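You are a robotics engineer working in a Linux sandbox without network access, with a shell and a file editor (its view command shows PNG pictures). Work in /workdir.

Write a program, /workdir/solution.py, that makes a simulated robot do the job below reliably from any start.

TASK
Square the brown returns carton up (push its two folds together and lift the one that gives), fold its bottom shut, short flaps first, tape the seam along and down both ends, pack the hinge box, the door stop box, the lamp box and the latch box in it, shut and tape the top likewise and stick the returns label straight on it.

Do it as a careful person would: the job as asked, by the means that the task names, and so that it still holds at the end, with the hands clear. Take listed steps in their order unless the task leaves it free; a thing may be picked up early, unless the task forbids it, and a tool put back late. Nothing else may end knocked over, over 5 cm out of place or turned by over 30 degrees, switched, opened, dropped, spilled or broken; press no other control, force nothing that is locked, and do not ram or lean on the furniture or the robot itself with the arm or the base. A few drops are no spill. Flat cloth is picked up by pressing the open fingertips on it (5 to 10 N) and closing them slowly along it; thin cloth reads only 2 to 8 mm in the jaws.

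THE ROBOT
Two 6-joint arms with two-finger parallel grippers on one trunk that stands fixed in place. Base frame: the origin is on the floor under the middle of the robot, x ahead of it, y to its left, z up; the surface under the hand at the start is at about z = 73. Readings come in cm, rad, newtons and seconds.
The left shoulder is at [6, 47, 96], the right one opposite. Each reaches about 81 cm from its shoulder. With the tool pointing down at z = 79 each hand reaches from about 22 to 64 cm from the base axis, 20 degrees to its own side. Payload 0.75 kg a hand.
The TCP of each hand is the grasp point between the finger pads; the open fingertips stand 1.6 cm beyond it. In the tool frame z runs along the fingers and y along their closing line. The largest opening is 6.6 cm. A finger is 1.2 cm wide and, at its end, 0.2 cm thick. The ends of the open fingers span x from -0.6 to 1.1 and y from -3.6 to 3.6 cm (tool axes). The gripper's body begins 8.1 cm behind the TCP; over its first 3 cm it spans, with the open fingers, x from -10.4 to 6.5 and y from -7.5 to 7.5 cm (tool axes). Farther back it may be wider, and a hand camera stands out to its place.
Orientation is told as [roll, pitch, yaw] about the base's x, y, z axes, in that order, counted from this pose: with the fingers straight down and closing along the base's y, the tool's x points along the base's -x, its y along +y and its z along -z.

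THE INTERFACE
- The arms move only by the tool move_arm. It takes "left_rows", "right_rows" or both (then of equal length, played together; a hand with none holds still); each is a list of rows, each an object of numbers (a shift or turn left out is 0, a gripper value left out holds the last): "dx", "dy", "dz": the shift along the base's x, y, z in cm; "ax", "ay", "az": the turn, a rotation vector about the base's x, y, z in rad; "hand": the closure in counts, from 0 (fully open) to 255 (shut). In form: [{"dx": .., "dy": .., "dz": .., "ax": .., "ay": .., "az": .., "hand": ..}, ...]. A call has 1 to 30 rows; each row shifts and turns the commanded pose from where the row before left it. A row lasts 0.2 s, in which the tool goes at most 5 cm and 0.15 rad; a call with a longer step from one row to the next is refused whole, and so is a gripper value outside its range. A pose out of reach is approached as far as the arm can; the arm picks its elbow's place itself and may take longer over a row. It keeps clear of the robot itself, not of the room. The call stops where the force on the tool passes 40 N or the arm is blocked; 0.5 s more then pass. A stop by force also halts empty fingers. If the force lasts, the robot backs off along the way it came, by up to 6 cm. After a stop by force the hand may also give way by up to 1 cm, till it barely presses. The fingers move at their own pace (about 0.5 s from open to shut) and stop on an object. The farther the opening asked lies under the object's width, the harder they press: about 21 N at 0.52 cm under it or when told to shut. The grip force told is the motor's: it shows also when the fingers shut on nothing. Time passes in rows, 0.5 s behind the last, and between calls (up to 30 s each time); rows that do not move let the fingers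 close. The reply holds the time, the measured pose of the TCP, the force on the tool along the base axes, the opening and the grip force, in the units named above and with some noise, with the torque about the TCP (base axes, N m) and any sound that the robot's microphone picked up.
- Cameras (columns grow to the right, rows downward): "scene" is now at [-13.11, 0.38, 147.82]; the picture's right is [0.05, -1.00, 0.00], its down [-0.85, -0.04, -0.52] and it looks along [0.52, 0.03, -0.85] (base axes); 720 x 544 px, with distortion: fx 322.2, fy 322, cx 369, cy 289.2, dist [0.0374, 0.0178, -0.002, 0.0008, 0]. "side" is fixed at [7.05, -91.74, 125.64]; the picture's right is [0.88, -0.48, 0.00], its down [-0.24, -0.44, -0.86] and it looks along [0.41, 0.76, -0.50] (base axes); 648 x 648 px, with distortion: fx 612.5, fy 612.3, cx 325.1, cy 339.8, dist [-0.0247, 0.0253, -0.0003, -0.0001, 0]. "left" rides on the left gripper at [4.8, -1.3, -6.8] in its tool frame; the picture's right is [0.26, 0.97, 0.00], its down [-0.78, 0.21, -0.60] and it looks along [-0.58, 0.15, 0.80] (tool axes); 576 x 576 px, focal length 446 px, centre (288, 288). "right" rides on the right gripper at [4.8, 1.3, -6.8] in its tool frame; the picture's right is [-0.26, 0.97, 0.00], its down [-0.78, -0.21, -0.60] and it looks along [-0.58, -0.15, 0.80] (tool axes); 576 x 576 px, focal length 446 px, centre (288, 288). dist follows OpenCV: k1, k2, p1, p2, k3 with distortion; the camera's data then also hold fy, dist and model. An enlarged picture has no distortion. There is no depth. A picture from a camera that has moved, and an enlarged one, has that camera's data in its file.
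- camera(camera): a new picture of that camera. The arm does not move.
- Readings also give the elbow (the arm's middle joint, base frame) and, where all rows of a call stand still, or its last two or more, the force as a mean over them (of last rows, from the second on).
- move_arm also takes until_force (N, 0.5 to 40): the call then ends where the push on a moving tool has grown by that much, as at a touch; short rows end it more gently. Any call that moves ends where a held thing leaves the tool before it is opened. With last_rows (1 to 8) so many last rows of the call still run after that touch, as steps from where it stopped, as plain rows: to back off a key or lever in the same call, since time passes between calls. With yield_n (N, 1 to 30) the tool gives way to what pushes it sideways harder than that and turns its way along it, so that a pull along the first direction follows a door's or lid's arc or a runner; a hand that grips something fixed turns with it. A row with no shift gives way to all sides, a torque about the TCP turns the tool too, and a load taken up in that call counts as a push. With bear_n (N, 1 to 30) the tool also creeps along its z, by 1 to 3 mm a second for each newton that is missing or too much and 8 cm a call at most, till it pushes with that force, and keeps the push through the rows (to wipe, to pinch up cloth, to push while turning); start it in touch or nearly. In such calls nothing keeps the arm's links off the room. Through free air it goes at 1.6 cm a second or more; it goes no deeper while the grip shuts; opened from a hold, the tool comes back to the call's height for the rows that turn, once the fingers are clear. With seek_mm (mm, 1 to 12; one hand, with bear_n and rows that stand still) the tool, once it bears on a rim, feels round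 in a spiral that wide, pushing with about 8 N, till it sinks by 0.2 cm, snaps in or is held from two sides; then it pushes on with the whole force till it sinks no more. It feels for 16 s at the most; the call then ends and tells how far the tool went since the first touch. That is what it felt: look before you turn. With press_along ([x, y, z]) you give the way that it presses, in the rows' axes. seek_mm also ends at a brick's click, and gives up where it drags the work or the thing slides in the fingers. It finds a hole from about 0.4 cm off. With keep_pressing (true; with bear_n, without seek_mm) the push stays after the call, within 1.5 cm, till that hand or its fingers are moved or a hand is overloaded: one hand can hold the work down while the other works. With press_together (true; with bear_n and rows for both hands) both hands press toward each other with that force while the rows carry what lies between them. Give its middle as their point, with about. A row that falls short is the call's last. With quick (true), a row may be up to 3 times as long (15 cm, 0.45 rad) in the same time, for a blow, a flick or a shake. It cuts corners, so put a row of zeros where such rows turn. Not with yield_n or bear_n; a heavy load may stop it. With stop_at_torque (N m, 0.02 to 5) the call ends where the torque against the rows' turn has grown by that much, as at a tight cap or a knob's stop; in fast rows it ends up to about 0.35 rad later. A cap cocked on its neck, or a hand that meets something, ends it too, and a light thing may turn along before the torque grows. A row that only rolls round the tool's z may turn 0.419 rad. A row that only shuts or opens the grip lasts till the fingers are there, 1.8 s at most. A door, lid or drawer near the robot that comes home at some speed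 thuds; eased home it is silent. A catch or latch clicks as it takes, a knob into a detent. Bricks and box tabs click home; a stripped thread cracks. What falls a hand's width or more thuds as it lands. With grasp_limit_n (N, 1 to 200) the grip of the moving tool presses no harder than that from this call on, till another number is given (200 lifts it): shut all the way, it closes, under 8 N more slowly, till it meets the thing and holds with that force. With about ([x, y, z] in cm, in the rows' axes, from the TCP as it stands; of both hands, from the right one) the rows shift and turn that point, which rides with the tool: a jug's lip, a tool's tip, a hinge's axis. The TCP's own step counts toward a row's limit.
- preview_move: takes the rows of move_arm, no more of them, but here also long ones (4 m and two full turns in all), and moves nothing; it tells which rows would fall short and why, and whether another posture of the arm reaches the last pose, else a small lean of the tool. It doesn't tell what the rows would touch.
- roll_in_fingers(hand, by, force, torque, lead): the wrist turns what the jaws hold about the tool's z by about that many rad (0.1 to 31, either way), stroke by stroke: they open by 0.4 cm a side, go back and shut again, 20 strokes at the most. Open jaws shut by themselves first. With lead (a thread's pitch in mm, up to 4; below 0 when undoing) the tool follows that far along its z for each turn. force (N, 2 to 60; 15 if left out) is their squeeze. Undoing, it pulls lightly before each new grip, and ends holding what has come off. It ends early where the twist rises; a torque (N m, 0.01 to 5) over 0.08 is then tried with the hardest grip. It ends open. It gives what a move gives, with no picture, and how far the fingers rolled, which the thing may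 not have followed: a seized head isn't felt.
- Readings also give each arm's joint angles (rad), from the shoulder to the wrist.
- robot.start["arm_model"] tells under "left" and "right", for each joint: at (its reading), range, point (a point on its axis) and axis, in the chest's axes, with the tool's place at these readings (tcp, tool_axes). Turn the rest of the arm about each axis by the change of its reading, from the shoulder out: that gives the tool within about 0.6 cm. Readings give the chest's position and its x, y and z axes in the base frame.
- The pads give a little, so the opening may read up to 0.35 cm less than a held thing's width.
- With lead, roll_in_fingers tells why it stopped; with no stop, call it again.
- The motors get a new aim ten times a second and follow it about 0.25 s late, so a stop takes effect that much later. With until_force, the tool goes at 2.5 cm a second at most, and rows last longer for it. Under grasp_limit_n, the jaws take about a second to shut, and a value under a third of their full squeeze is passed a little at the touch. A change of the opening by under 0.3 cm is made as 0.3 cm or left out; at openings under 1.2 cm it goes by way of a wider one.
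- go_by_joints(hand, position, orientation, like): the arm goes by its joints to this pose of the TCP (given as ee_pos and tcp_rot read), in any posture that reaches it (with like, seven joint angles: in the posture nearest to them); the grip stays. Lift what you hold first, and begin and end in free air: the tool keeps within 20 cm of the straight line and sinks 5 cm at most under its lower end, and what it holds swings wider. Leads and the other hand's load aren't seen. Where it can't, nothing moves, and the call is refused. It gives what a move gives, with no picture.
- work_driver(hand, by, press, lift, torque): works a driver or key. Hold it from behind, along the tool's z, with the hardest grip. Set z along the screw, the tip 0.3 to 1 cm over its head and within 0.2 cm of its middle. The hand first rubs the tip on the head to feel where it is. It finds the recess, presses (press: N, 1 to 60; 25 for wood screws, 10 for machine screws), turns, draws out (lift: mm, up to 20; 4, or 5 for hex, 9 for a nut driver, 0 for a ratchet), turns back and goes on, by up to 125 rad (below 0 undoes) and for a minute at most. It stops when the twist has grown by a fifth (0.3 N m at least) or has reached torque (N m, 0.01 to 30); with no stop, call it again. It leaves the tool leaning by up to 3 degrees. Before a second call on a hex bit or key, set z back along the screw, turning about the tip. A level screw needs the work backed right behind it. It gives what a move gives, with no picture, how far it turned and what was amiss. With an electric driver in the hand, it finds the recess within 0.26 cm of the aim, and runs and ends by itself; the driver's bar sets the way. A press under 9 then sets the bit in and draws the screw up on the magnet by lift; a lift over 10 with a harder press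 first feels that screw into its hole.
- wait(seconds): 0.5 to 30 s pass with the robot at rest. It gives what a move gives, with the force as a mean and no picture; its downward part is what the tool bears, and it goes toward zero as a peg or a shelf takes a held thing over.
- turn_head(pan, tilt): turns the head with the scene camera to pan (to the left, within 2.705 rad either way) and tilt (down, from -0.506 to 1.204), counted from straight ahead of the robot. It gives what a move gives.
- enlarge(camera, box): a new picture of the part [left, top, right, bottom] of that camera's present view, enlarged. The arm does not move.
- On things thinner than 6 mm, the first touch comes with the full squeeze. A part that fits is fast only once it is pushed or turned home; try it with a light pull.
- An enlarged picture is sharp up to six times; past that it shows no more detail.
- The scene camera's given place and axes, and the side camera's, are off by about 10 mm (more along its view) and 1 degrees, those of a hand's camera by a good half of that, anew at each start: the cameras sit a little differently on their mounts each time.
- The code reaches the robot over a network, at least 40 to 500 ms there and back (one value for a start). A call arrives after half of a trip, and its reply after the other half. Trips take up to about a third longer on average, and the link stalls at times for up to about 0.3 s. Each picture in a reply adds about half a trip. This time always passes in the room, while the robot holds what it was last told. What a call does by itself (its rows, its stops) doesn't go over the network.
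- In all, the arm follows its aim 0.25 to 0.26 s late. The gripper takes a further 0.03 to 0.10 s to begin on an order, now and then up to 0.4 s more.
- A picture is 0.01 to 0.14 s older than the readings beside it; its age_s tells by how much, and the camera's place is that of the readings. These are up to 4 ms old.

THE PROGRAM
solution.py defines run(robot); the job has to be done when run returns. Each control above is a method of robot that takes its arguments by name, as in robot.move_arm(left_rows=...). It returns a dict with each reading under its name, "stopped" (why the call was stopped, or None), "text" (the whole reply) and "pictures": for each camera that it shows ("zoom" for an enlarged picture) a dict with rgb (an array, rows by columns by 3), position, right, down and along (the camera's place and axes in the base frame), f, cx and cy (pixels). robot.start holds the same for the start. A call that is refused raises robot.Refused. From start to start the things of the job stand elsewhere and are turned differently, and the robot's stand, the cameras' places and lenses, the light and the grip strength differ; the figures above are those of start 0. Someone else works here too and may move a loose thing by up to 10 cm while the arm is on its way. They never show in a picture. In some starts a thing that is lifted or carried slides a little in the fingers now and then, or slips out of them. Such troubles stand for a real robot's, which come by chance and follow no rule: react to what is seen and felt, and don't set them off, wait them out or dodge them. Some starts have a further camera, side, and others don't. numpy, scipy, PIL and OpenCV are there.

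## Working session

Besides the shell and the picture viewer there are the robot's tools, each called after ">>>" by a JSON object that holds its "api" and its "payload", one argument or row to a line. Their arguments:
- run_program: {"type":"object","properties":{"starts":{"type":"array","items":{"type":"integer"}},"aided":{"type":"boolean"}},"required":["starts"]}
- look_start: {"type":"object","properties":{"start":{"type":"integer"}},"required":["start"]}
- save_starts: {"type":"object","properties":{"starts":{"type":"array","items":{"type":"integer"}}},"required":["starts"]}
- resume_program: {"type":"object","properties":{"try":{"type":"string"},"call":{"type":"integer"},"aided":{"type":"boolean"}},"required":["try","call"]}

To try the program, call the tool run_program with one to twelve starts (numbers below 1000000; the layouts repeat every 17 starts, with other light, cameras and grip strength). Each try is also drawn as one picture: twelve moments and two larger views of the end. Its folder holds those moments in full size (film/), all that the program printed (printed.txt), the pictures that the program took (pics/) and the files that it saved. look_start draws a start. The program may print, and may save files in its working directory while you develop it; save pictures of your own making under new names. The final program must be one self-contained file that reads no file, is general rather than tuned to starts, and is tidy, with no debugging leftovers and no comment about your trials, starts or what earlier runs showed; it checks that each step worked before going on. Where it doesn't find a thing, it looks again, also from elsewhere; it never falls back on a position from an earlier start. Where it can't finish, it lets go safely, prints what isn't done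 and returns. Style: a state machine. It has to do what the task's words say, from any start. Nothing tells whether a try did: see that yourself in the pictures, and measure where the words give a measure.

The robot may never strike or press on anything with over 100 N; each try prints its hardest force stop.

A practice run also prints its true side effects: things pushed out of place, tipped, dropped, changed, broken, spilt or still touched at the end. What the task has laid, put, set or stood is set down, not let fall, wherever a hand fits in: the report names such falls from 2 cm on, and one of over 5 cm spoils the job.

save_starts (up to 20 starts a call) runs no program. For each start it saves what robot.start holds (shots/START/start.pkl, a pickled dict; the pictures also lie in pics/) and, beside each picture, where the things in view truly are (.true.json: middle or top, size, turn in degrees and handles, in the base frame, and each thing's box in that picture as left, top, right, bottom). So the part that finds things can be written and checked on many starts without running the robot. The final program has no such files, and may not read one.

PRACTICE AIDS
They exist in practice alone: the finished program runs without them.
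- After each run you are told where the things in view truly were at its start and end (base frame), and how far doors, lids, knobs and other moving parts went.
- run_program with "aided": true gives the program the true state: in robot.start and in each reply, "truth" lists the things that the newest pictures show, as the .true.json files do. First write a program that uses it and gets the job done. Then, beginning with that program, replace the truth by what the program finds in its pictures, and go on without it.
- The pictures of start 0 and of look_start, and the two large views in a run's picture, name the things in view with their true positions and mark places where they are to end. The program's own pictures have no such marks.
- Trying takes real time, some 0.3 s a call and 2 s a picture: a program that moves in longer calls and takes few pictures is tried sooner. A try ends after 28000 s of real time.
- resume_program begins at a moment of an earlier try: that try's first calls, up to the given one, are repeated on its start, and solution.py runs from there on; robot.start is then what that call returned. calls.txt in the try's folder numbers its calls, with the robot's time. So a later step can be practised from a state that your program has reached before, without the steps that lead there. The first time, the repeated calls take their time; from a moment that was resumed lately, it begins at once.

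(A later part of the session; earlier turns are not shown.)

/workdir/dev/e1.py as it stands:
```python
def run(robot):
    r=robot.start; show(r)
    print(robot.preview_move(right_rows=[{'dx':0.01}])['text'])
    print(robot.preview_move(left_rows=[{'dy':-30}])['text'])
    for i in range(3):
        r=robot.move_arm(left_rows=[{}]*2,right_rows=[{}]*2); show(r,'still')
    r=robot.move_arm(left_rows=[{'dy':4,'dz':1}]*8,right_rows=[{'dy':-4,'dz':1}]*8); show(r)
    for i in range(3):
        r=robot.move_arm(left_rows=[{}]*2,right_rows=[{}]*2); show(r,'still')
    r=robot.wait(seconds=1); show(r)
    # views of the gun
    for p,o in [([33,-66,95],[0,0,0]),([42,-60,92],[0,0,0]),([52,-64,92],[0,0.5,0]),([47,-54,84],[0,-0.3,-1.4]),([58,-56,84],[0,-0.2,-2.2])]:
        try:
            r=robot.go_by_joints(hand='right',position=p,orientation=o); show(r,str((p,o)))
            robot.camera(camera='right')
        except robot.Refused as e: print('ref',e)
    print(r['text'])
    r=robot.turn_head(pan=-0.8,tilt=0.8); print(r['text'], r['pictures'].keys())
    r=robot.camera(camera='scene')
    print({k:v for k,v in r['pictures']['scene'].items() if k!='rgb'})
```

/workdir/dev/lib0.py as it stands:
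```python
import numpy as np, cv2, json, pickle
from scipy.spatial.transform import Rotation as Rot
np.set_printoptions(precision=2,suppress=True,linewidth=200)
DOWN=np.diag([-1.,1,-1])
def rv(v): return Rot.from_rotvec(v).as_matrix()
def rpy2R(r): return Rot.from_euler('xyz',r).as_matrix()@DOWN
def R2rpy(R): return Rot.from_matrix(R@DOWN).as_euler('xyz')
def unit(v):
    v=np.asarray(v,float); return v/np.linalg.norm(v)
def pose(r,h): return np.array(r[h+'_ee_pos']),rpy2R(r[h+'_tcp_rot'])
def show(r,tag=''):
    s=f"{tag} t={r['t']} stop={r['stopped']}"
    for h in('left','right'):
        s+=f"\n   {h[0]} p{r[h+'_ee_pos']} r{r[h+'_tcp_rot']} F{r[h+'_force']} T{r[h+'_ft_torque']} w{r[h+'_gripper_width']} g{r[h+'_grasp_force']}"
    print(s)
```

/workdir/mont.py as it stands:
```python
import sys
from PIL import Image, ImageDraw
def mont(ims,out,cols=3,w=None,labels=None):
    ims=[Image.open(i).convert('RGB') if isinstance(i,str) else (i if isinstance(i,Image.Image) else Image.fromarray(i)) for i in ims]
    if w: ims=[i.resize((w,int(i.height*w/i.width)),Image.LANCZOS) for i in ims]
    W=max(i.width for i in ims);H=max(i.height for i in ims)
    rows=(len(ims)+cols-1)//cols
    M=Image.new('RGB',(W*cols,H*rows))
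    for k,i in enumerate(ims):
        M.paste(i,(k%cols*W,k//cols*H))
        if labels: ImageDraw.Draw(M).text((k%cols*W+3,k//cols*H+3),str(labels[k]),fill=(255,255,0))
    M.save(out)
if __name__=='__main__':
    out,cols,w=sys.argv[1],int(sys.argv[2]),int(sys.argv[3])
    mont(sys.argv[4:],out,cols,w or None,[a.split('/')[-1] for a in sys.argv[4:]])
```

```bash
cd /workdir; head -48 runs/003_start0/printed.txt | cut -c1-400; cat runs/003_start0/calls.txt | tr '\n' ';'; ls runs/003_start0/pics/*.png;  P=runs/003_start0/pics; python3 mont.py v/a.png 3 0 $P/0[12]?_right.png $P/022_scene.png
```

```text
 t=0.0 stop=None
   l p[34.93, 5.02, 101.2] r[0.021, 0.014, -0.006] F[0.2, -0.1, 0.3] T[0.02, 0.0, -0.01] w6.6 g0.0
   r p[35.88, -21.33, 99.08] r[-0.014, 0.016, 0.005] F[0.1, -0.3, 0.7] T[0.0, 0.01, -0.01] w6.6 g0.1
every row is in reach
left hand would fall short: row 1 (row 1: the arm is stretched; short by 25.7 cm and 0.0 rad; no clear posture reaches the last pose from here)
still t=1.1 stop=None
   l p[34.98, 4.96, 101.17] r[0.016, 0.01, -0.005] F[4.2, -6.6, 2.4] T[0.06, 0.08, -0.04] w6.6 g0.1
   r p[35.89, -21.3, 99.08] r[-0.014, 0.016, 0.005] F[0.8, 1.7, 0.0] T[-0.08, 0.01, -0.06] w6.6 g0.1
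still t=2.1 stop=None
   l p[34.97, 4.97, 101.16] r[0.018, 0.01, -0.005] F[4.0, -7.7, 2.9] T[0.07, 0.03, 0.0] w6.6 g0.0
   r p[35.89, -21.3, 99.08] r[-0.014, 0.016, 0.005] F[1.0, 0.3, 1.3] T[-0.08, 0.0, -0.06] w6.6 g0.0
still t=3.1 stop=None
   l p[34.97, 4.97, 101.15] r[0.018, 0.01, -0.005] F[4.8, -6.0, 3.3] T[0.06, 0.08, -0.03] w6.6 g0.0
   r p[35.89, -21.31, 99.08] r[-0.014, 0.016, 0.005] F[-0.1, 0.9, 0.6] T[-0.09, -0.01, -0.06] w6.6 g0.0
 t=5.3 stop=None
   l p[35.23, 36.83, 109.72] r[0.004, 0.016, -0.002] F[5.4, -2.8, 3.2] T[-0.09, -0.08, 0.06] w6.6 g0.0
   r p[35.68, -52.97, 107.15] r[0.005, 0.021, 0.0] F[-4.9, 1.8, -3.4] T[0.08, -0.08, -0.12] w6.6 g0.1
still t=6.3 stop=None
   l p[35.21, 36.86, 109.72] r[0.004, 0.017, -0.003] F[5.8, -2.7, 3.1] T[-0.03, -0.07, 0.1] w6.6 g0.0
   r p[35.71, -52.99, 107.22] r[0.005, 0.021, 0.003] F[-5.2, 2.3, -3.3] T[0.01, -0.07, -0.06] w6.6 g0.1
still t=7.3 stop=None
   l p[35.2, 36.86, 109.71] r[0.004, 0.017, -0.003] F[5.7, -2.2, 1.9] T[-0.04, -0.08, 0.08] w6.6 g0.0
   r p[35.72, -53.0, 107.24] r[0.005, 0.021, 0.003] F[-4.7, 1.9, -4.0] T[0.0, -0.06, -0.08] w6.6 g0.0
still t=8.3 stop=None
   l p[35.18, 36.87, 109.7] r[0.004, 0.017, -0.003] F[5.6, -1.3, 3.4] T[-0.02, -0.06, 0.04] w6.6 g0.0
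   r p[35.73, -53.01, 107.25] r[0.005, 0.021, 0.003] F[-4.3, 1.3, -3.8] T[0.02, -0.03, -0.07] w6.6 g0.1
 t=10.1 stop=None
   l p[35.18, 36.9, 109.68] r[0.004, 0.017, -0.003] F[4.2, -1.4, 2.2] T[-0.01, -0.08, 0.06] w6.6 g0.0
   r p[35.74, -53.0, 107.27] r[0.003, 0.019, 0.003] F[-4.7, 1.8, -2.7] T[-0.01, -0.03, -0.1] w6.6 g0.1
([33, -66, 95], [0, 0, 0]) t=11.3 stop=None
   l p[35.17, 36.91, 109.68] r[0.004, 0.017, -0.003] F[5.2, -1.8, 1.6] T[-0.04, -0.03, 0.07] w6.6 g0.0
   r p[33.01, -65.86, 94.9] r[0.005, 0.005, 0.002] F[1.8, -0.2, 2.5] T[0.07, 0.03, -0.1] w6.6 g0.0
([42, -60, 92], [0, 0, 0]) t=12.6 stop=None
   l p[35.15, 36.92, 109.67] r[0.004, 0.019, -0.004] F[4.0, -2.4, 1.0] T[-0.04, -0.08, 0.07] w6.6 g0.1
   r p[41.3, -59.86, 91.31] r[0.007, 0.024, 0.006] F[-6.1, 1.4, -0.3] T[0.05, 0.08, 0.09] w6.6 g0.0
([52, -64, 92], [0, 0.5, 0]) t=14.9 stop=None
   l p[35.14, 36.93, 109.67] r[0.005, 0.019, -0.004] F[3.7, -1.3, 1.2] T[-0.03, -0.05, 0.05] w6.6 g0.2
   r p[51.63, -64.11, 91.08] r[0.014, 0.52, 0.002] F[-15.4, 4.2, -1.4] T[0.01, -0.09, 0.02] w6.6 g0.0
([47, -54, 84], [0, -0.3, -1.4]) t=17.3 stop=None
   l p[35.13, 36.97, 109.67] r[0.005, 0.019, -0.004] F[3.4, -1.6, 0.4] T[-0.06, -0.06, 0.05] w6.6 g0.2
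   r p[46.67, -54.15, 82.85] r[-0.035, -0.293, -1.387] F[6.6, -1.5, -2.1] T[0.01, 0.07, 0.05] w6.6 g0.1
([58, -56, 84], [0, -0.2, -2.2]) t=19.1 stop=None
   l p[35.12, 36.97, 109.67] r[0.005, 0.019, -0.004] F[2.4, -1.4, 1.4] T[-0.04, -0.03, 0.06] w6.6 g0.2
   r p[57.41, -55.71, 83.02] r[-0.02, -0.213, -2.183] F[-10.6, 1.7, 1.3] T[-0.04, -0.07, 0.15] w6.6 g0.1
t: 19.1
left_ee_pos: [35.12, 36.97, 109.67]
left_tcp_rot: [0.005, 0.019, -0.004]
left_force: [2.4, -1.4, 1.4]
1 0.1 s preview_move;2 0.2 s preview_move;3 1.1 s move_arm;4 2.1 s move_arm;5 3.1 s move_arm;6 5.3 s move_arm;7 6.3 s move_arm;8 7.3 s move_arm;9 8.3 s move_arm;10 10.1 s wait;11 11.3 s go_by_joints;12 11.4 s camera;13 12.6 s go_by_joints;14 12.7 s camera;15 14.9 s go_by_joints;16 15.0 s camera;17 17.3 s go_by_joints;18 17.4 s camera;19 19.1 s go_by_joints;20 19.2 s camera;21 20.9 s turn_head;22 21.0 s camera;runs/003_start0/pics/000_left.png
runs/003_start0/pics/000_right.png
runs/003_start0/pics/000_scene.png
runs/003_start0/pics/000_side.png
runs/003_start0/pics/014_right.png
runs/003_start0/pics/016_right.png
runs/003_start0/pics/018_right.png
runs/003_start0/pics/021_right.png
runs/003_start0/pics/023_right.png
runs/003_start0/pics/025_scene.pngTraceback (most recent call last):
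  File "/workdir/mont.py", line 15, in <module>
    mont(sys.argv[4:],out,cols,w or None,[a.split('/')[-1] for a in sys.argv[4:]])
    ~~~~^^^^^^^^^^^^^^^^^^^^^^^^^^^^^^^^^^^^^^^^^^^^^^^^^^^^^^^^^^^^^^^^^^^^^^^^^^
  File "/workdir/mont.py", line 4, in mont
    ims=[Image.open(i).convert('RGB') if isinstance(i,str) else (i if isinstance(i,Image.Image) else Image.fromarray(i)) for i in ims]
         ~~~~~~~~~~^^^
    fp = builtins.open(filename, "rb")
FileNotFoundError: [Errno 2] No such file or directory: 'runs/003_start0/pics/022_scene.png'
```

View /workdir/v/a.png

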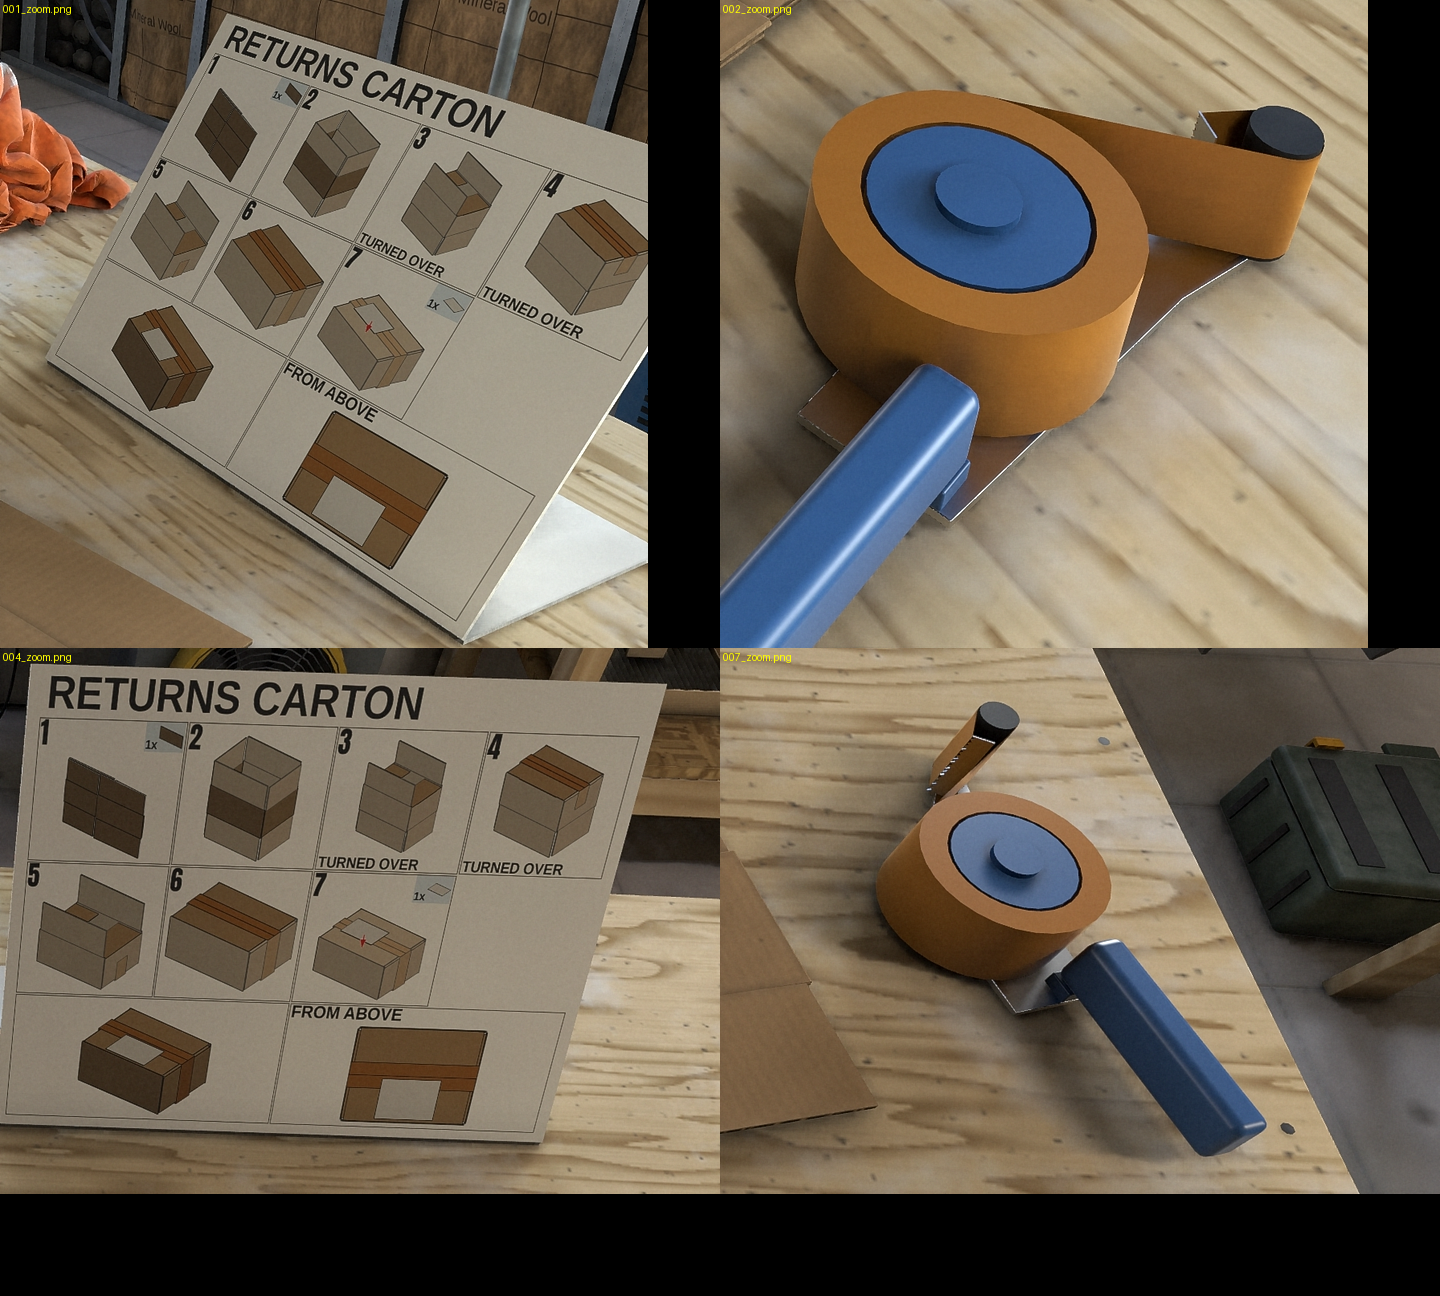

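```bash
cd /workdir; P=runs/003_start0/pics; python3 mont.py v/a.png 3 0 $P/0[12]?_right.png 
```

```text
(no output)
```

View /workdir/v/a.png

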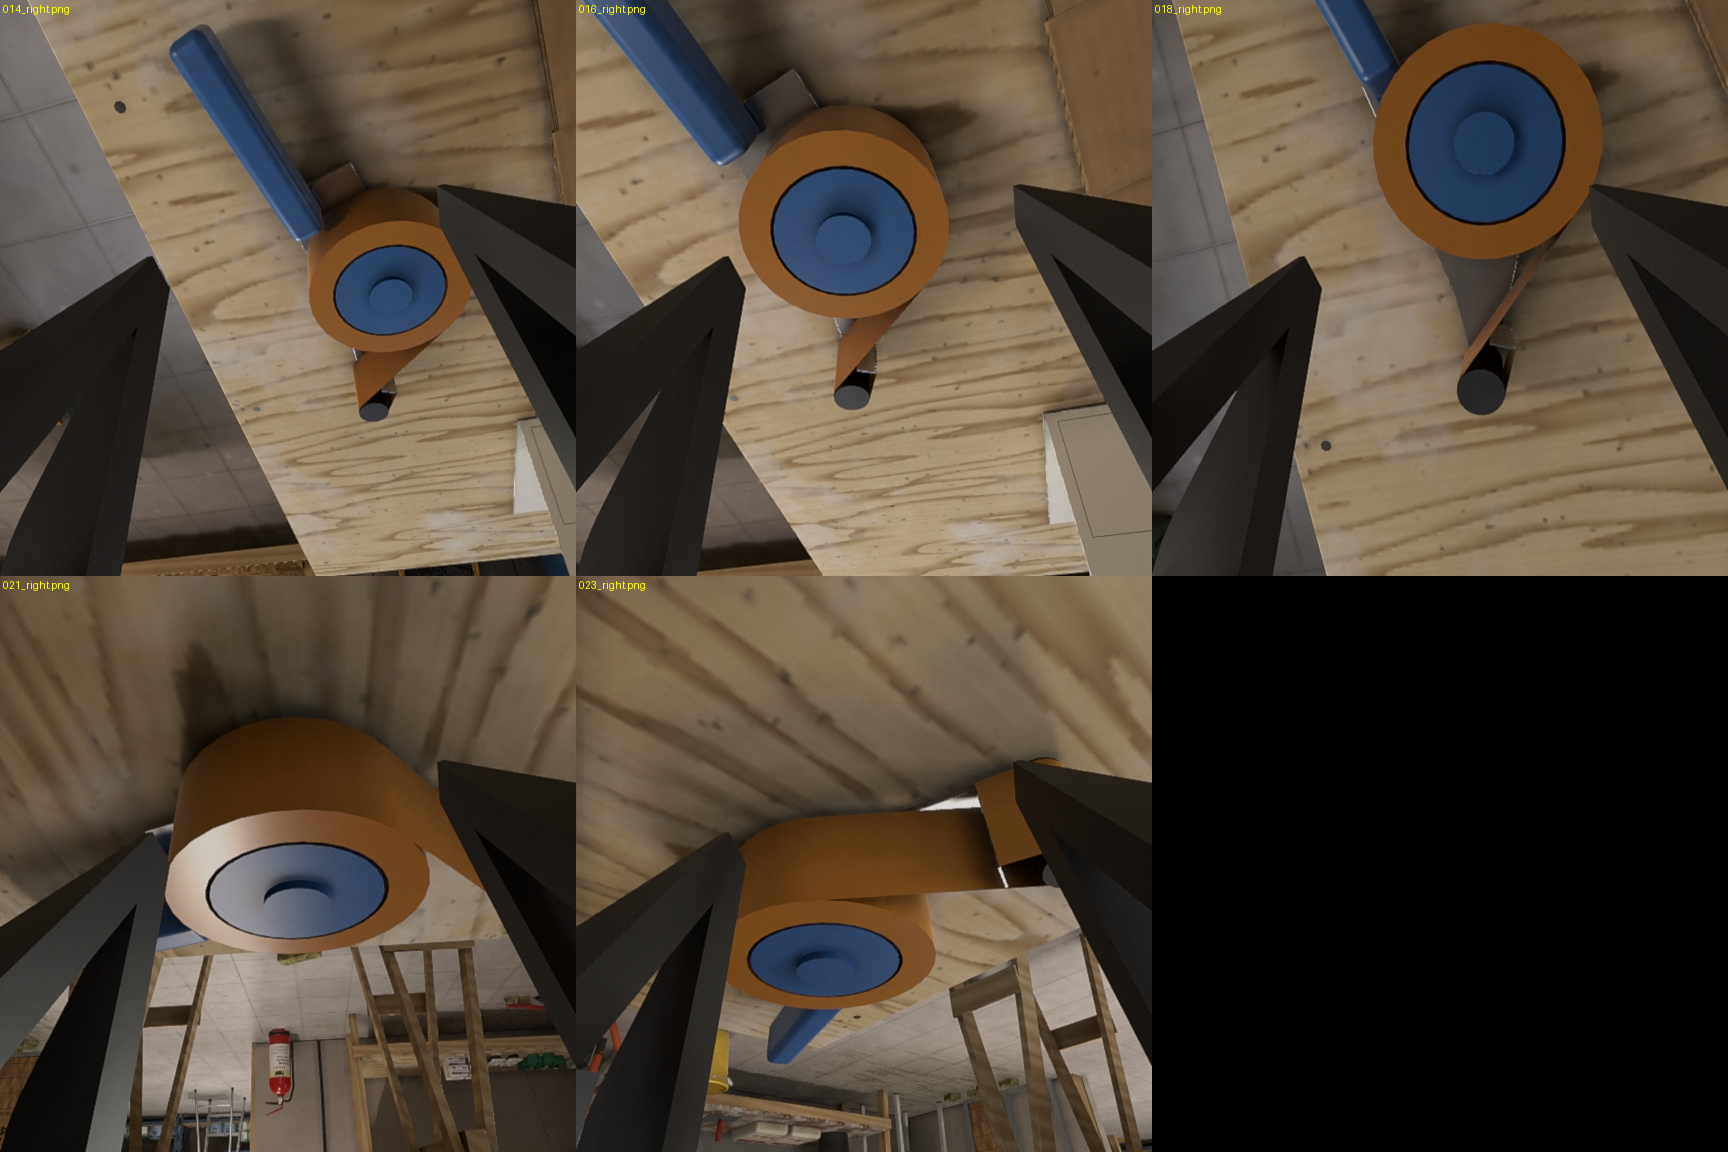

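```bash
cd /workdir; cat > dev/cam.py <<'E'
import numpy as np, json, cv2
from PIL import Image
def load(path):
    c=json.load(open(path.replace('.png','.json')))
    for k in('position','right','down','along','dist'):
        if k in c: c[k]=np.array(c[k],float)
    c['rgb']=np.array(Image.open(path).convert('RGB'))
    return c
def proj(c,P):
    P=np.atleast_2d(P)-c['position']
    x=P@c['right'];y=P@c['down'];z=P@c['along']
    x=x/z;y=y/z
    if 'dist' in c:
        k1,k2,p1,p2,k3=c['dist'];r2=x*x+y*y;g=1+k1*r2+k2*r2*r2+k3*r2**3
        x,y=x*g+2*p1*x*y+p2*(r2+2*x*x),y*g+p1*(r2+2*y*y)+2*p2*x*y
    return np.stack([c['f']*x+c['cx'],c.get('fy',c['f'])*y+c['cy']],-1)
def ray(c,uv):
    uv=np.atleast_2d(np.array(uv,float))
    K=np.array([[c['f'],0,c['cx']],[0,c.get('fy',c['f']),c['cy']],[0,0,1]])
    n=cv2.undistortPoints(uv[:,None],K,c.get('dist',np.zeros(5)))[:,0]
    d=n[:,:1]*c['right']+n[:,1:]*c['down']+c['along']
    return d/np.linalg.norm(d,axis=1,keepdims=True)
def hit(c,uv,z):
    d=ray(c,uv); return c['position']+d*((z-c['position'][2])/d[:,2])[:,None]
def ortho(c,x0,x1,y0,y1,z,s=20):
    xs=np.arange(x1,x0,-1/s);ys=np.arange(y1,y0,-1/s)
    X,Y=np.meshgrid(xs,ys,indexing='ij')
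    uv=proj(c,np.stack([X.ravel(),Y.ravel(),np.full(X.size,z)],1)).reshape(*X.shape,2).astype(np.float32)
    return cv2.remap(c['rgb'],uv[...,0],uv[...,1],cv2.INTER_CUBIC)
E
python3 - <<'E'
import sys; sys.path.insert(0,'dev')
from cam import *
from mont import mont
ims=[]
for p,z in [('runs/003_start0/pics/018_right.png',78.4),('runs/002_start0/pics/007_zoom.png',78.4),('runs/002_start0/pics/002_zoom.png',78.4),('runs/003_start0/pics/014_right.png',78.0)]:
    c=load(p); o=ortho(c,24,64,-78,-54,z,20).copy()
    for x in range(24,64,2): cv2.line(o,(0,(64-x)*20),(12,(64-x)*20),(255,255,255)); cv2.putText(o,str(x),(14,(64-x)*20+4),0,0.35,(255,255,255))
    for y in range(-78,-54,2): cv2.line(o,((-54-y)*20,0),((-54-y)*20,12),(255,255,255)); cv2.putText(o,str(-y),((-54-y)*20-8,24),0,0.35,(255,255,255))
    ims.append(o)
mont(ims,'v/a.png',4)
E
```

```text
(no output)
```

View /workdir/v/a.png

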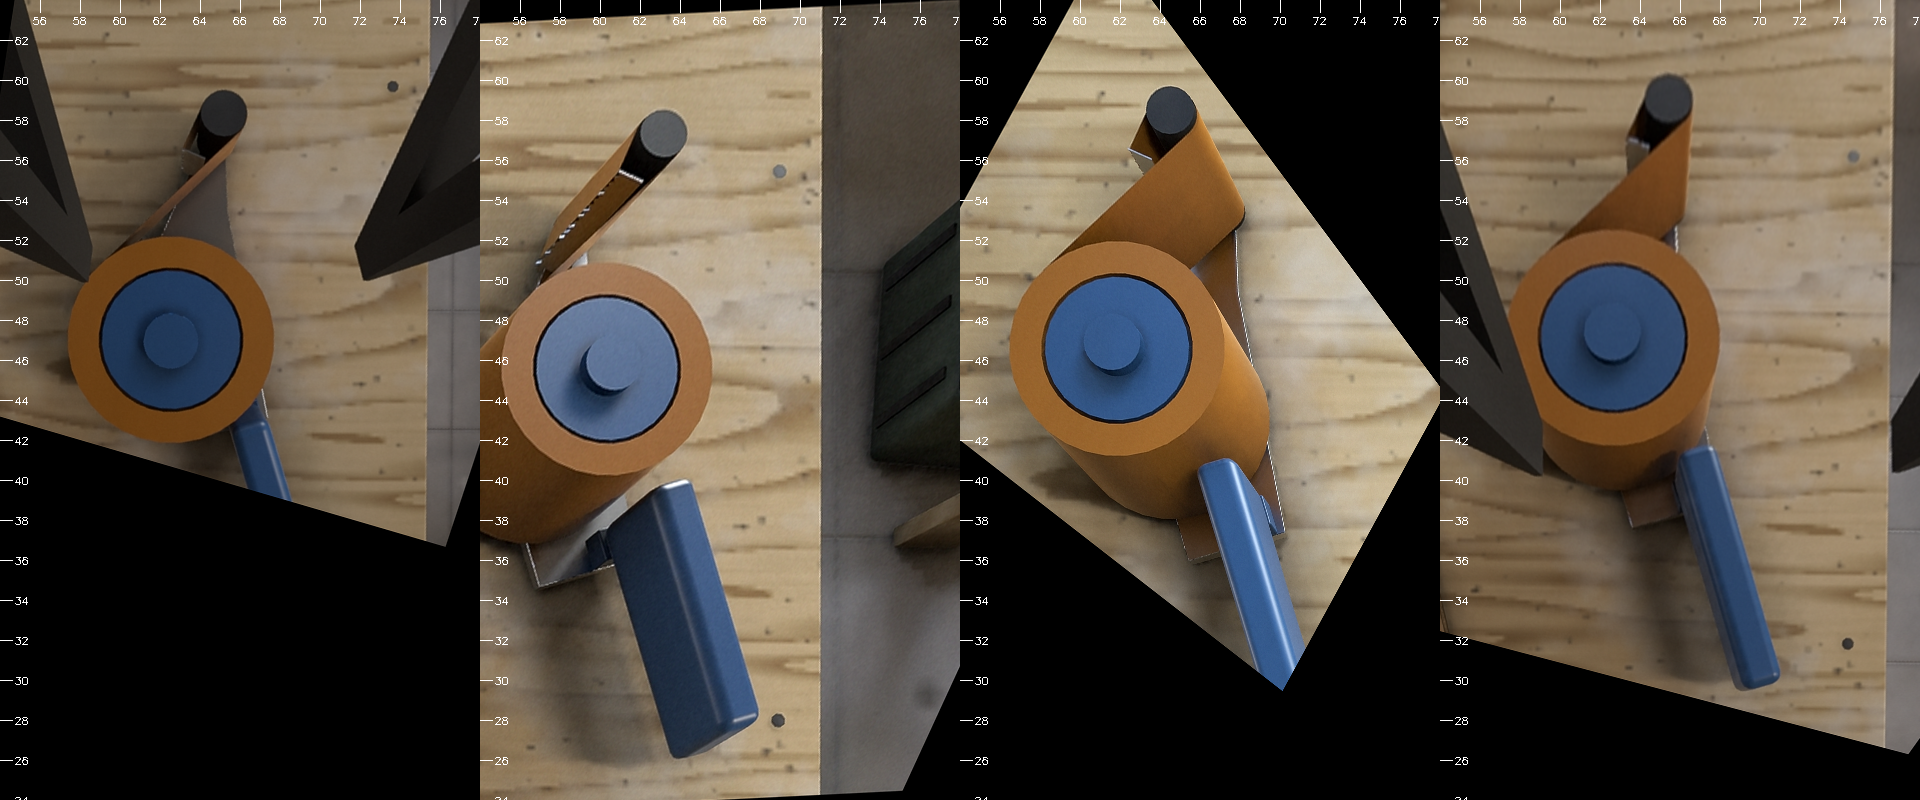

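```bash
cd /workdir; cat >> dev/lib0.py <<'E'
def proj(c,P):
    P=np.atleast_2d(P)-c['position']
    x=P@c['right'];y=P@c['down'];z=P@c['along']
    x=x/z;y=y/z
    if 'dist' in c:
        k1,k2,p1,p2,k3=c['dist'];r2=x*x+y*y;g=1+k1*r2+k2*r2*r2+k3*r2**3
        x,y=x*g+2*p1*x*y+p2*(r2+2*x*x),y*g+p1*(r2+2*y*y)+2*p2*x*y
    return np.stack([c['f']*x+c['cx'],c.get('fy',c['f'])*y+c['cy']],-1)
def zoom(robot,cam,P,rad,c=None):
    c=c or robot.start['pictures'][cam]
    uv=proj(c,P)[0]; s=c['f']*rad/np.linalg.norm(np.array(P)-c['position'])
    H,W=c['rgb'].shape[:2]
    return robot.enlarge(camera=cam,box=[int(max(0,uv[0]-s)),int(max(0,uv[1]-s)),int(min(W,uv[0]+s)),int(min(H,uv[1]+s))])
def s1(r,h,tag=''):
    print(f"{tag} t={r['t']} {h[0]} p{r[h+'_ee_pos']} r{r[h+'_tcp_rot']} F{r[h+'_force']} T{r[h+'_ft_torque']} w{r[h+'_gripper_width']} g{r[h+'_grasp_force']} {r['stopped'] or ''}")
E
cat > dev/e1.py <<'E'
def run(robot):
    r=robot.move_arm(left_rows=[{'dy':4,'dz':1}]*8)
    P=np.array([42,-30,90.]); c=robot.start['pictures']['side']['position']
    a=np.arctan2(P[1]-c[1],P[0]-c[0])
    for yaw,hand in[(a,0),(a,255),(a-np.pi/2,255),(a-np.pi,140)]:
        robot.move_arm(right_rows=[{'hand':hand}])
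        r=robot.go_by_joints(hand='right',position=list(P),orientation=[0,0,yaw]); s1(r,'right')
        zoom(robot,'side',P+[0,0,9],17)
    robot.move_arm(right_rows=[{'hand':255}])
    r=robot.go_by_joints(hand='right',position=[40,-55,80],orientation=[0,0,0]); s1(r,'right')
    r=robot.move_arm(right_rows=[{'dz':-0.4}]*25,until_force=6); s1(r,'right','touch'); print(r['text'][:300])
    r=robot.move_arm(right_rows=[{}]*2); s1(r,'right','still')
    for i in range(6):
        r=robot.move_arm(right_rows=[{'dz':-0.5},{},{}]); s1(r,'right','press')
    for i in range(10):
        r=robot.move_arm(right_rows=[{'dz':0.5},{},{}]); s1(r,'right','up')
    r=robot.move_arm(right_rows=[{'dz':-0.3}]*10,bear_n=8,keep_pressing=True); s1(r,'right','bear'); print(r['text'][:300])
    r=robot.move_arm(right_rows=[{'dz':1}]*4+[{}]); s1(r,'right','up4')
E
cat dev/lib0.py dev/e1.py > solution.py
```

```text
(no output)
```

>>> {"api": "run_program", "payload": {
  "starts": [0]
}}

```text
start 0: the program ran to its end; ended at 45 s after 35 calls; force stops 1, the hardest at 47 N; side effects: none; picture: runs/004_start0/film.png
truly, at the start (base frame, cm): brown returns carton middle [37.9, -21.5, 73.2], turned -76.0 degrees; hinge box middle [30.6, 16.3, 74.9], turned -87.0 degrees; brown returns carton inside top [33.5, -22.6, 81.8], turned -76.0 degrees; door stop box middle [31.1, 6.1, 75.4], turned -87.0 degrees; lamp box middle [38.4, 16.7, 76.3], turned -87.0 degrees; latch box middle [39.1, 6.6, 75.1], turned -87.0 degrees; returns label middle [50.4, 1.5, 80.5], turned -61.0 degrees; brown returns carton left wall middle [37.0, -18.1, 73.9], turned to 2.0 degrees (shut 90.0, open 0.0); brown returns carton left bottom flap middle [28.3, -20.2, 73.9],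 turned to 0.0 degrees (shut 90.0, open 0.0); brown returns carton front bottom flap middle [28.8, -23.7, 73.2], turned to 0.0 degrees (shut 90.0, open 0.0); brown returns carton left top flap middle [45.8, -16.0, 73.9], turned to 0.0 degrees (shut 90.0, open 0.0); brown returns carton front top flap middle [47.0, -19.3, 73.2], turned to 0.0 degrees (shut 90.0, open 0.0); spares tray middle [34.9, 11.3, 73.6], turned -87.0 degrees; label feeder middle [52.7, 2.8, 76.7], turned -61.0 degrees; brown returns carton back wall middle [41.9, -38.1, 74.2], turned to 178.0 degrees (shut 90.0, open 0.0); brown returns carton back bottom flap middle [32.7, -40.3, 74.2], turned to 0.0 degrees (shut 90.0, open 0.0)
truly, at the end (base frame, cm): brown returns carton middle [37.9, -21.5, 73.2], turned -76.0 degrees; hinge box middle [30.6, 16.3, 74.9], turned -87.0 degrees; brown returns carton inside top [33.5, -22.6, 81.8], turned -76.0 degrees; door stop box middle [31.1, 6.1, 75.4], turned -87.0 degrees; lamp box middle [38.4, 16.7, 76.3], turned -87.0 degrees; latch box middle [39.1, 6.6, 75.1], turned -87.0 degrees; returns label middle [50.4, 1.5, 80.5], turned -61.0 degrees; blue tape gun middle [43.3, -64.5, 75.9], turned 17.0 degrees; brown returns carton right bottom flap middle [33.9, -43.6, 73.5], turned to -0.0 degrees (shut 90.0, open 0.0); brown returns carton right wall middle [42.7, -41.5, 73.5], turned to 2.0 degrees (shut 90.0, open 0.0); brown returns carton back bottom flap middle [32.7, -40.3, 74.2], turned to 0.0 degrees (shut 90.0, open 0.0); brown returns carton back wall middle [41.9, -38.1, 74.2], turned to 178.0 degrees (shut 90.0, open 0.0); brown returns carton right top flap middle [51.4, -39.4, 73.5], turned to -0.0 degrees (shut 90.0, open 0.0);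 brown returns carton back top flap middle [51.0, -35.8, 74.2], turned to 0.0 degrees (shut 90.0, open 0.0); brown returns carton front bottom flap middle [28.8, -23.7, 73.2], turned to 0.0 degrees (shut 90.0, open 0.0); brown returns carton front top flap middle [47.0, -19.3, 73.2], turned to 0.0 degrees (shut 90.0, open 0.0)
truly, parts that move: brown returns carton left wall turns from 90 (shut) to 0 (open) degrees: 2 at the start, 2 to 2 on the way, 2 at the end; brown returns carton left bottom flap turns from 90 (shut) to 0 (open) degrees: 0 at the start, 0 to 0 on the way, 0 at the end; brown returns carton front bottom flap turns from 90 (shut) to 0 (open) degrees: 0 at the start, 0 to 0 on the way, 0 at the end; brown returns carton left top flap turns from 90 (shut) to 0 (open) degrees: 0 at the start, 0 to 0 on the way, 0 at the end; brown returns carton front top flap turns from 90 (shut) to 0 (open) degrees: 0 at the start, 0 to 0 on the way, 0 at the end; brown returns carton back wall turns from 90 (shut) to 0 (open) degrees: 178 at the start, 178 to 178 on the way, 178 at the end; brown returns carton back bottom flap turns from 90 (shut) to 0 (open) degrees: 0 at the start, 0 to 0 on the way, 0 at the end; brown returns carton back top flap turns from 90 (shut) to 0 (open) degrees: 0 at the start, 0 to 0 on the way, 0 at the end
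.3] T[-0.02, -0.09, -0.06] w0.0 g16.7 
press t=23.1 r p[39.73, -54.85, 74.61] r[0.004, 0.01, 0.002] F[-2.1, 0.4, 10.8] T[0.03, 0.15, -0.06] w0.0 g15.9 
press t=24.3 r p[39.75, -54.86, 74.59] r[0.004, 0.009, 0.002] F[-7.5, 3.0, 21.7] T[0.05, 0.19, -0.11] w0.0 g16.6 
press t=25.5 r p[39.75, -54.85, 74.56] r[0.004, 0.007, 0.001] F[-10.0, 2.7, 33.3] T[0.11, 0.36, -0.05] w0.0 g16.2 
press t=26.5 r p[39.85, -54.92, 74.63] r[0.0, 0.004, 0.003] F[0.8, 0.3, 2.4] T[0.02, -0.01, 0.08] w0.0 g0.1 stopped in row 3 (right hand): the force on the tool passed its limit at 47 N (the readings are from after the stop); the commanded pose is now the measured one
press t=27.7 r p[39.87, -54.94, 74.61] r[0.0, 0.004, 0.005] F[-3.3, 0.4, 11.6] T[0.05, 0.16, 0.01] w0.0 g0.2 
press t=28.9 r p[39.88, -54.93, 74.56] r[-0.002, 0.002, 0.005] F[-7.6, 0.6, 29.3] T[0.16, 0.39, 0.01] w0.0 g0.5 
up t=30.1 r p[39.86, -54.92, 74.59] r[-0.002, 0.002, 0.005] F[-2.9, 0.6, 15.3] T[0.02, 0.09, 0.07] w0.0 g0.3 
up t=31.3 r p[39.85, -54.91, 74.61] r[-0.002, 0.002, 0.005] F[2.2, 0.2, 1.7] T[-0.02, -0.05, 0.04] w0.0 g0.5 
up t=32.5 r p[39.61, -54.86, 74.73] r[0.002, 0.014, 0.005] F[3.3, -1.0, -4.0] T[-0.01, -0.07, 0.07] w0.0 g0.1 
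up t=33.8 r p[39.54, -54.82, 75.15] r[0.002, 0.017, 0.005] F[1.2, -0.8, -2.7] T[0.03, -0.03, 0.05] w0.0 g0.1 
up t=35.0 r p[39.58, -54.86, 75.71] r[0.002, 0.017, 0.005] F[2.4, -1.0, -4.6] T[0.0, -0.01, 0.04] w0.0 g0.0 
up t=36.2 r p[39.56, -54.86, 76.19] r[0.002, 0.017, 0.005] F[2.3, -0.7, -4.5] T[-0.01, -0.05, 0.09] w0.0 g0.1 
up t=37.4 r p[39.62, -54.89, 76.78] r[0.002, 0.014, 0.005] F[4.5, 0.0, -3.8] T[-0.03, -0.04, 0.06] w0.0 g0.1 
up t=38.6 r p[39.58, -54.87, 77.27] r[0.002, 0.016, 0.003] F[2.2, -0.1, -3.4] T[-0.03, -0.06, 0.09] w0.0 g0.0 
up t=39.8 r p[39.49, -54.87, 77.71] r[0.001, 0.019, 0.003] F[1.7, -1.4, -3.7] T[0.0, -0.04, 0.07] w0.0 g0.1 
up t=41.0 r p[39.45, -54.86, 78.08] r[0.001, 0.021, 0.003] F[0.1, -1.6, -4.3] T[-0.02, -0.04, 0.11] w0.0 g0.1 
bear t=43.6 r p[39.88, -54.92, 74.59] r[-0.002, 0.002, 0.005] F[-9.8, 1.6, 26.1] T[0.03, 0.06, 0.11] w0.0 g0.1 
t: 43.6
left_ee_pos: [34.62, 37.15, 109.65]
left_tcp_rot: [0.003, 0.018, -0.004]
left_force: [0.8, -0.7, 0.8]
left_ft_torque: [0.0, 0.02, 0.03]
left_gripper_width: 6.6
left_grasp_force: 0.0
left_joint angles: [0.33, -0.171, 0.0, 1.639, 0.003, 1.691, 0.326]
left_elbow: [6.7, 46.8, 126.59]
right_ee_po
up4 t=45.2 r p[39.56, -54.86, 77.42] r[0.002, 0.017, 0.005] F[2.2, -0.6, -3.5] T[-0.02, -0.07, 0.09] w0.0 g0.1
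```

```bash
cd /workdir; D=$(ls -d runs/* | tail -1); cut -c1-250 $D/printed.txt | grep -v '^left_\|^right_';  python3 mont.py v/a.png 4 480 $D/pics/*zoom.png
```

```text
 t=4.8 r p[41.87, -29.91, 89.81] r[0.003, 0.009, 1.053] F[0.9, 0.6, 2.0] T[0.01, 0.05, -0.15] w6.6 g0.0 
 t=6.9 r p[41.78, -29.95, 89.59] r[0.005, 0.009, 1.054] F[-0.3, 0.3, 1.5] T[-0.05, -0.02, -0.05] w0.0 g15.2 
 t=9.8 r p[41.74, -29.9, 89.52] r[-0.011, 0.01, -0.501] F[0.3, -0.5, 0.6] T[-0.01, -0.1, 0.1] w0.0 g15.3 
 t=13.0 r p[41.72, -30.05, 89.45] r[-0.011, -0.016, -2.075] F[-1.6, -1.3, 0.7] T[0.08, -0.05, 0.08] w3.0 g0.1 
 t=17.3 r p[39.92, -54.88, 79.79] r[0.002, 0.007, 0.002] F[2.5, 0.6, 2.0] T[-0.03, 0.12, -0.06] w0.0 g16.8 
touch t=20.9 r p[39.72, -54.84, 74.63] r[0.004, 0.01, 0.002] F[-0.9, 0.5, 1.9] T[-0.02, -0.11, -0.01] w0.0 g16.6 stopped in row 15 (right hand): the force on the tool changed by as much as was asked; the commanded pose now lies on the row's line, as 
t: 20.9
still t=21.9 r p[39.71, -54.84, 74.63] r[0.004, 0.01, 0.002] F[0.9, 1.0, 0.3] T[-0.02, -0.09, -0.06] w0.0 g16.7 
press t=23.1 r p[39.73, -54.85, 74.61] r[0.004, 0.01, 0.002] F[-2.1, 0.4, 10.8] T[0.03, 0.15, -0.06] w0.0 g15.9 
press t=24.3 r p[39.75, -54.86, 74.59] r[0.004, 0.009, 0.002] F[-7.5, 3.0, 21.7] T[0.05, 0.19, -0.11] w0.0 g16.6 
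press t=25.5 r p[39.75, -54.85, 74.56] r[0.004, 0.007, 0.001] F[-10.0, 2.7, 33.3] T[0.11, 0.36, -0.05] w0.0 g16.2 
press t=26.5 r p[39.85, -54.92, 74.63] r[0.0, 0.004, 0.003] F[0.8, 0.3, 2.4] T[0.02, -0.01, 0.08] w0.0 g0.1 stopped in row 3 (right hand): the force on the tool passed its limit at 47 N (the readings are from after the stop); the commanded pose is no
press t=27.7 r p[39.87, -54.94, 74.61] r[0.0, 0.004, 0.005] F[-3.3, 0.4, 11.6] T[0.05, 0.16, 0.01] w0.0 g0.2 
press t=28.9 r p[39.88, -54.93, 74.56] r[-0.002, 0.002, 0.005] F[-7.6, 0.6, 29.3] T[0.16, 0.39, 0.01] w0.0 g0.5 
up t=30.1 r p[39.86, -54.92, 74.59] r[-0.002, 0.002, 0.005] F[-2.9, 0.6, 15.3] T[0.02, 0.09, 0.07] w0.0 g0.3 
up t=31.3 r p[39.85, -54.91, 74.61] r[-0.002, 0.002, 0.005] F[2.2, 0.2, 1.7] T[-0.02, -0.05, 0.04] w0.0 g0.5 
up t=32.5 r p[39.61, -54.86, 74.73] r[0.002, 0.014, 0.005] F[3.3, -1.0, -4.0] T[-0.01, -0.07, 0.07] w0.0 g0.1 
up t=33.8 r p[39.54, -54.82, 75.15] r[0.002, 0.017, 0.005] F[1.2, -0.8, -2.7] T[0.03, -0.03, 0.05] w0.0 g0.1 
up t=35.0 r p[39.58, -54.86, 75.71] r[0.002, 0.017, 0.005] F[2.4, -1.0, -4.6] T[0.0, -0.01, 0.04] w0.0 g0.0 
up t=36.2 r p[39.56, -54.86, 76.19] r[0.002, 0.017, 0.005] F[2.3, -0.7, -4.5] T[-0.01, -0.05, 0.09] w0.0 g0.1 
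up t=37.4 r p[39.62, -54.89, 76.78] r[0.002, 0.014, 0.005] F[4.5, 0.0, -3.8] T[-0.03, -0.04, 0.06] w0.0 g0.1 
up t=38.6 r p[39.58, -54.87, 77.27] r[0.002, 0.016, 0.003] F[2.2, -0.1, -3.4] T[-0.03, -0.06, 0.09] w0.0 g0.0 
up t=39.8 r p[39.49, -54.87, 77.71] r[0.001, 0.019, 0.003] F[1.7, -1.4, -3.7] T[0.0, -0.04, 0.07] w0.0 g0.1 
up t=41.0 r p[39.45, -54.86, 78.08] r[0.001, 0.021, 0.003] F[0.1, -1.6, -4.3] T[-0.02, -0.04, 0.11] w0.0 g0.1 
bear t=43.6 r p[39.88, -54.92, 74.59] r[-0.002, 0.002, 0.005] F[-9.8, 1.6, 26.1] T[0.03, 0.06, 0.11] w0.0 g0.1 
t: 43.6
up4 t=45.2 r p[39.56, -54.86, 77.42] r[0.002, 0.017, 0.005] F[2.2, -0.6, -3.5] T[-0.02, -0.07, 0.09] w0.0 g0.1 
```

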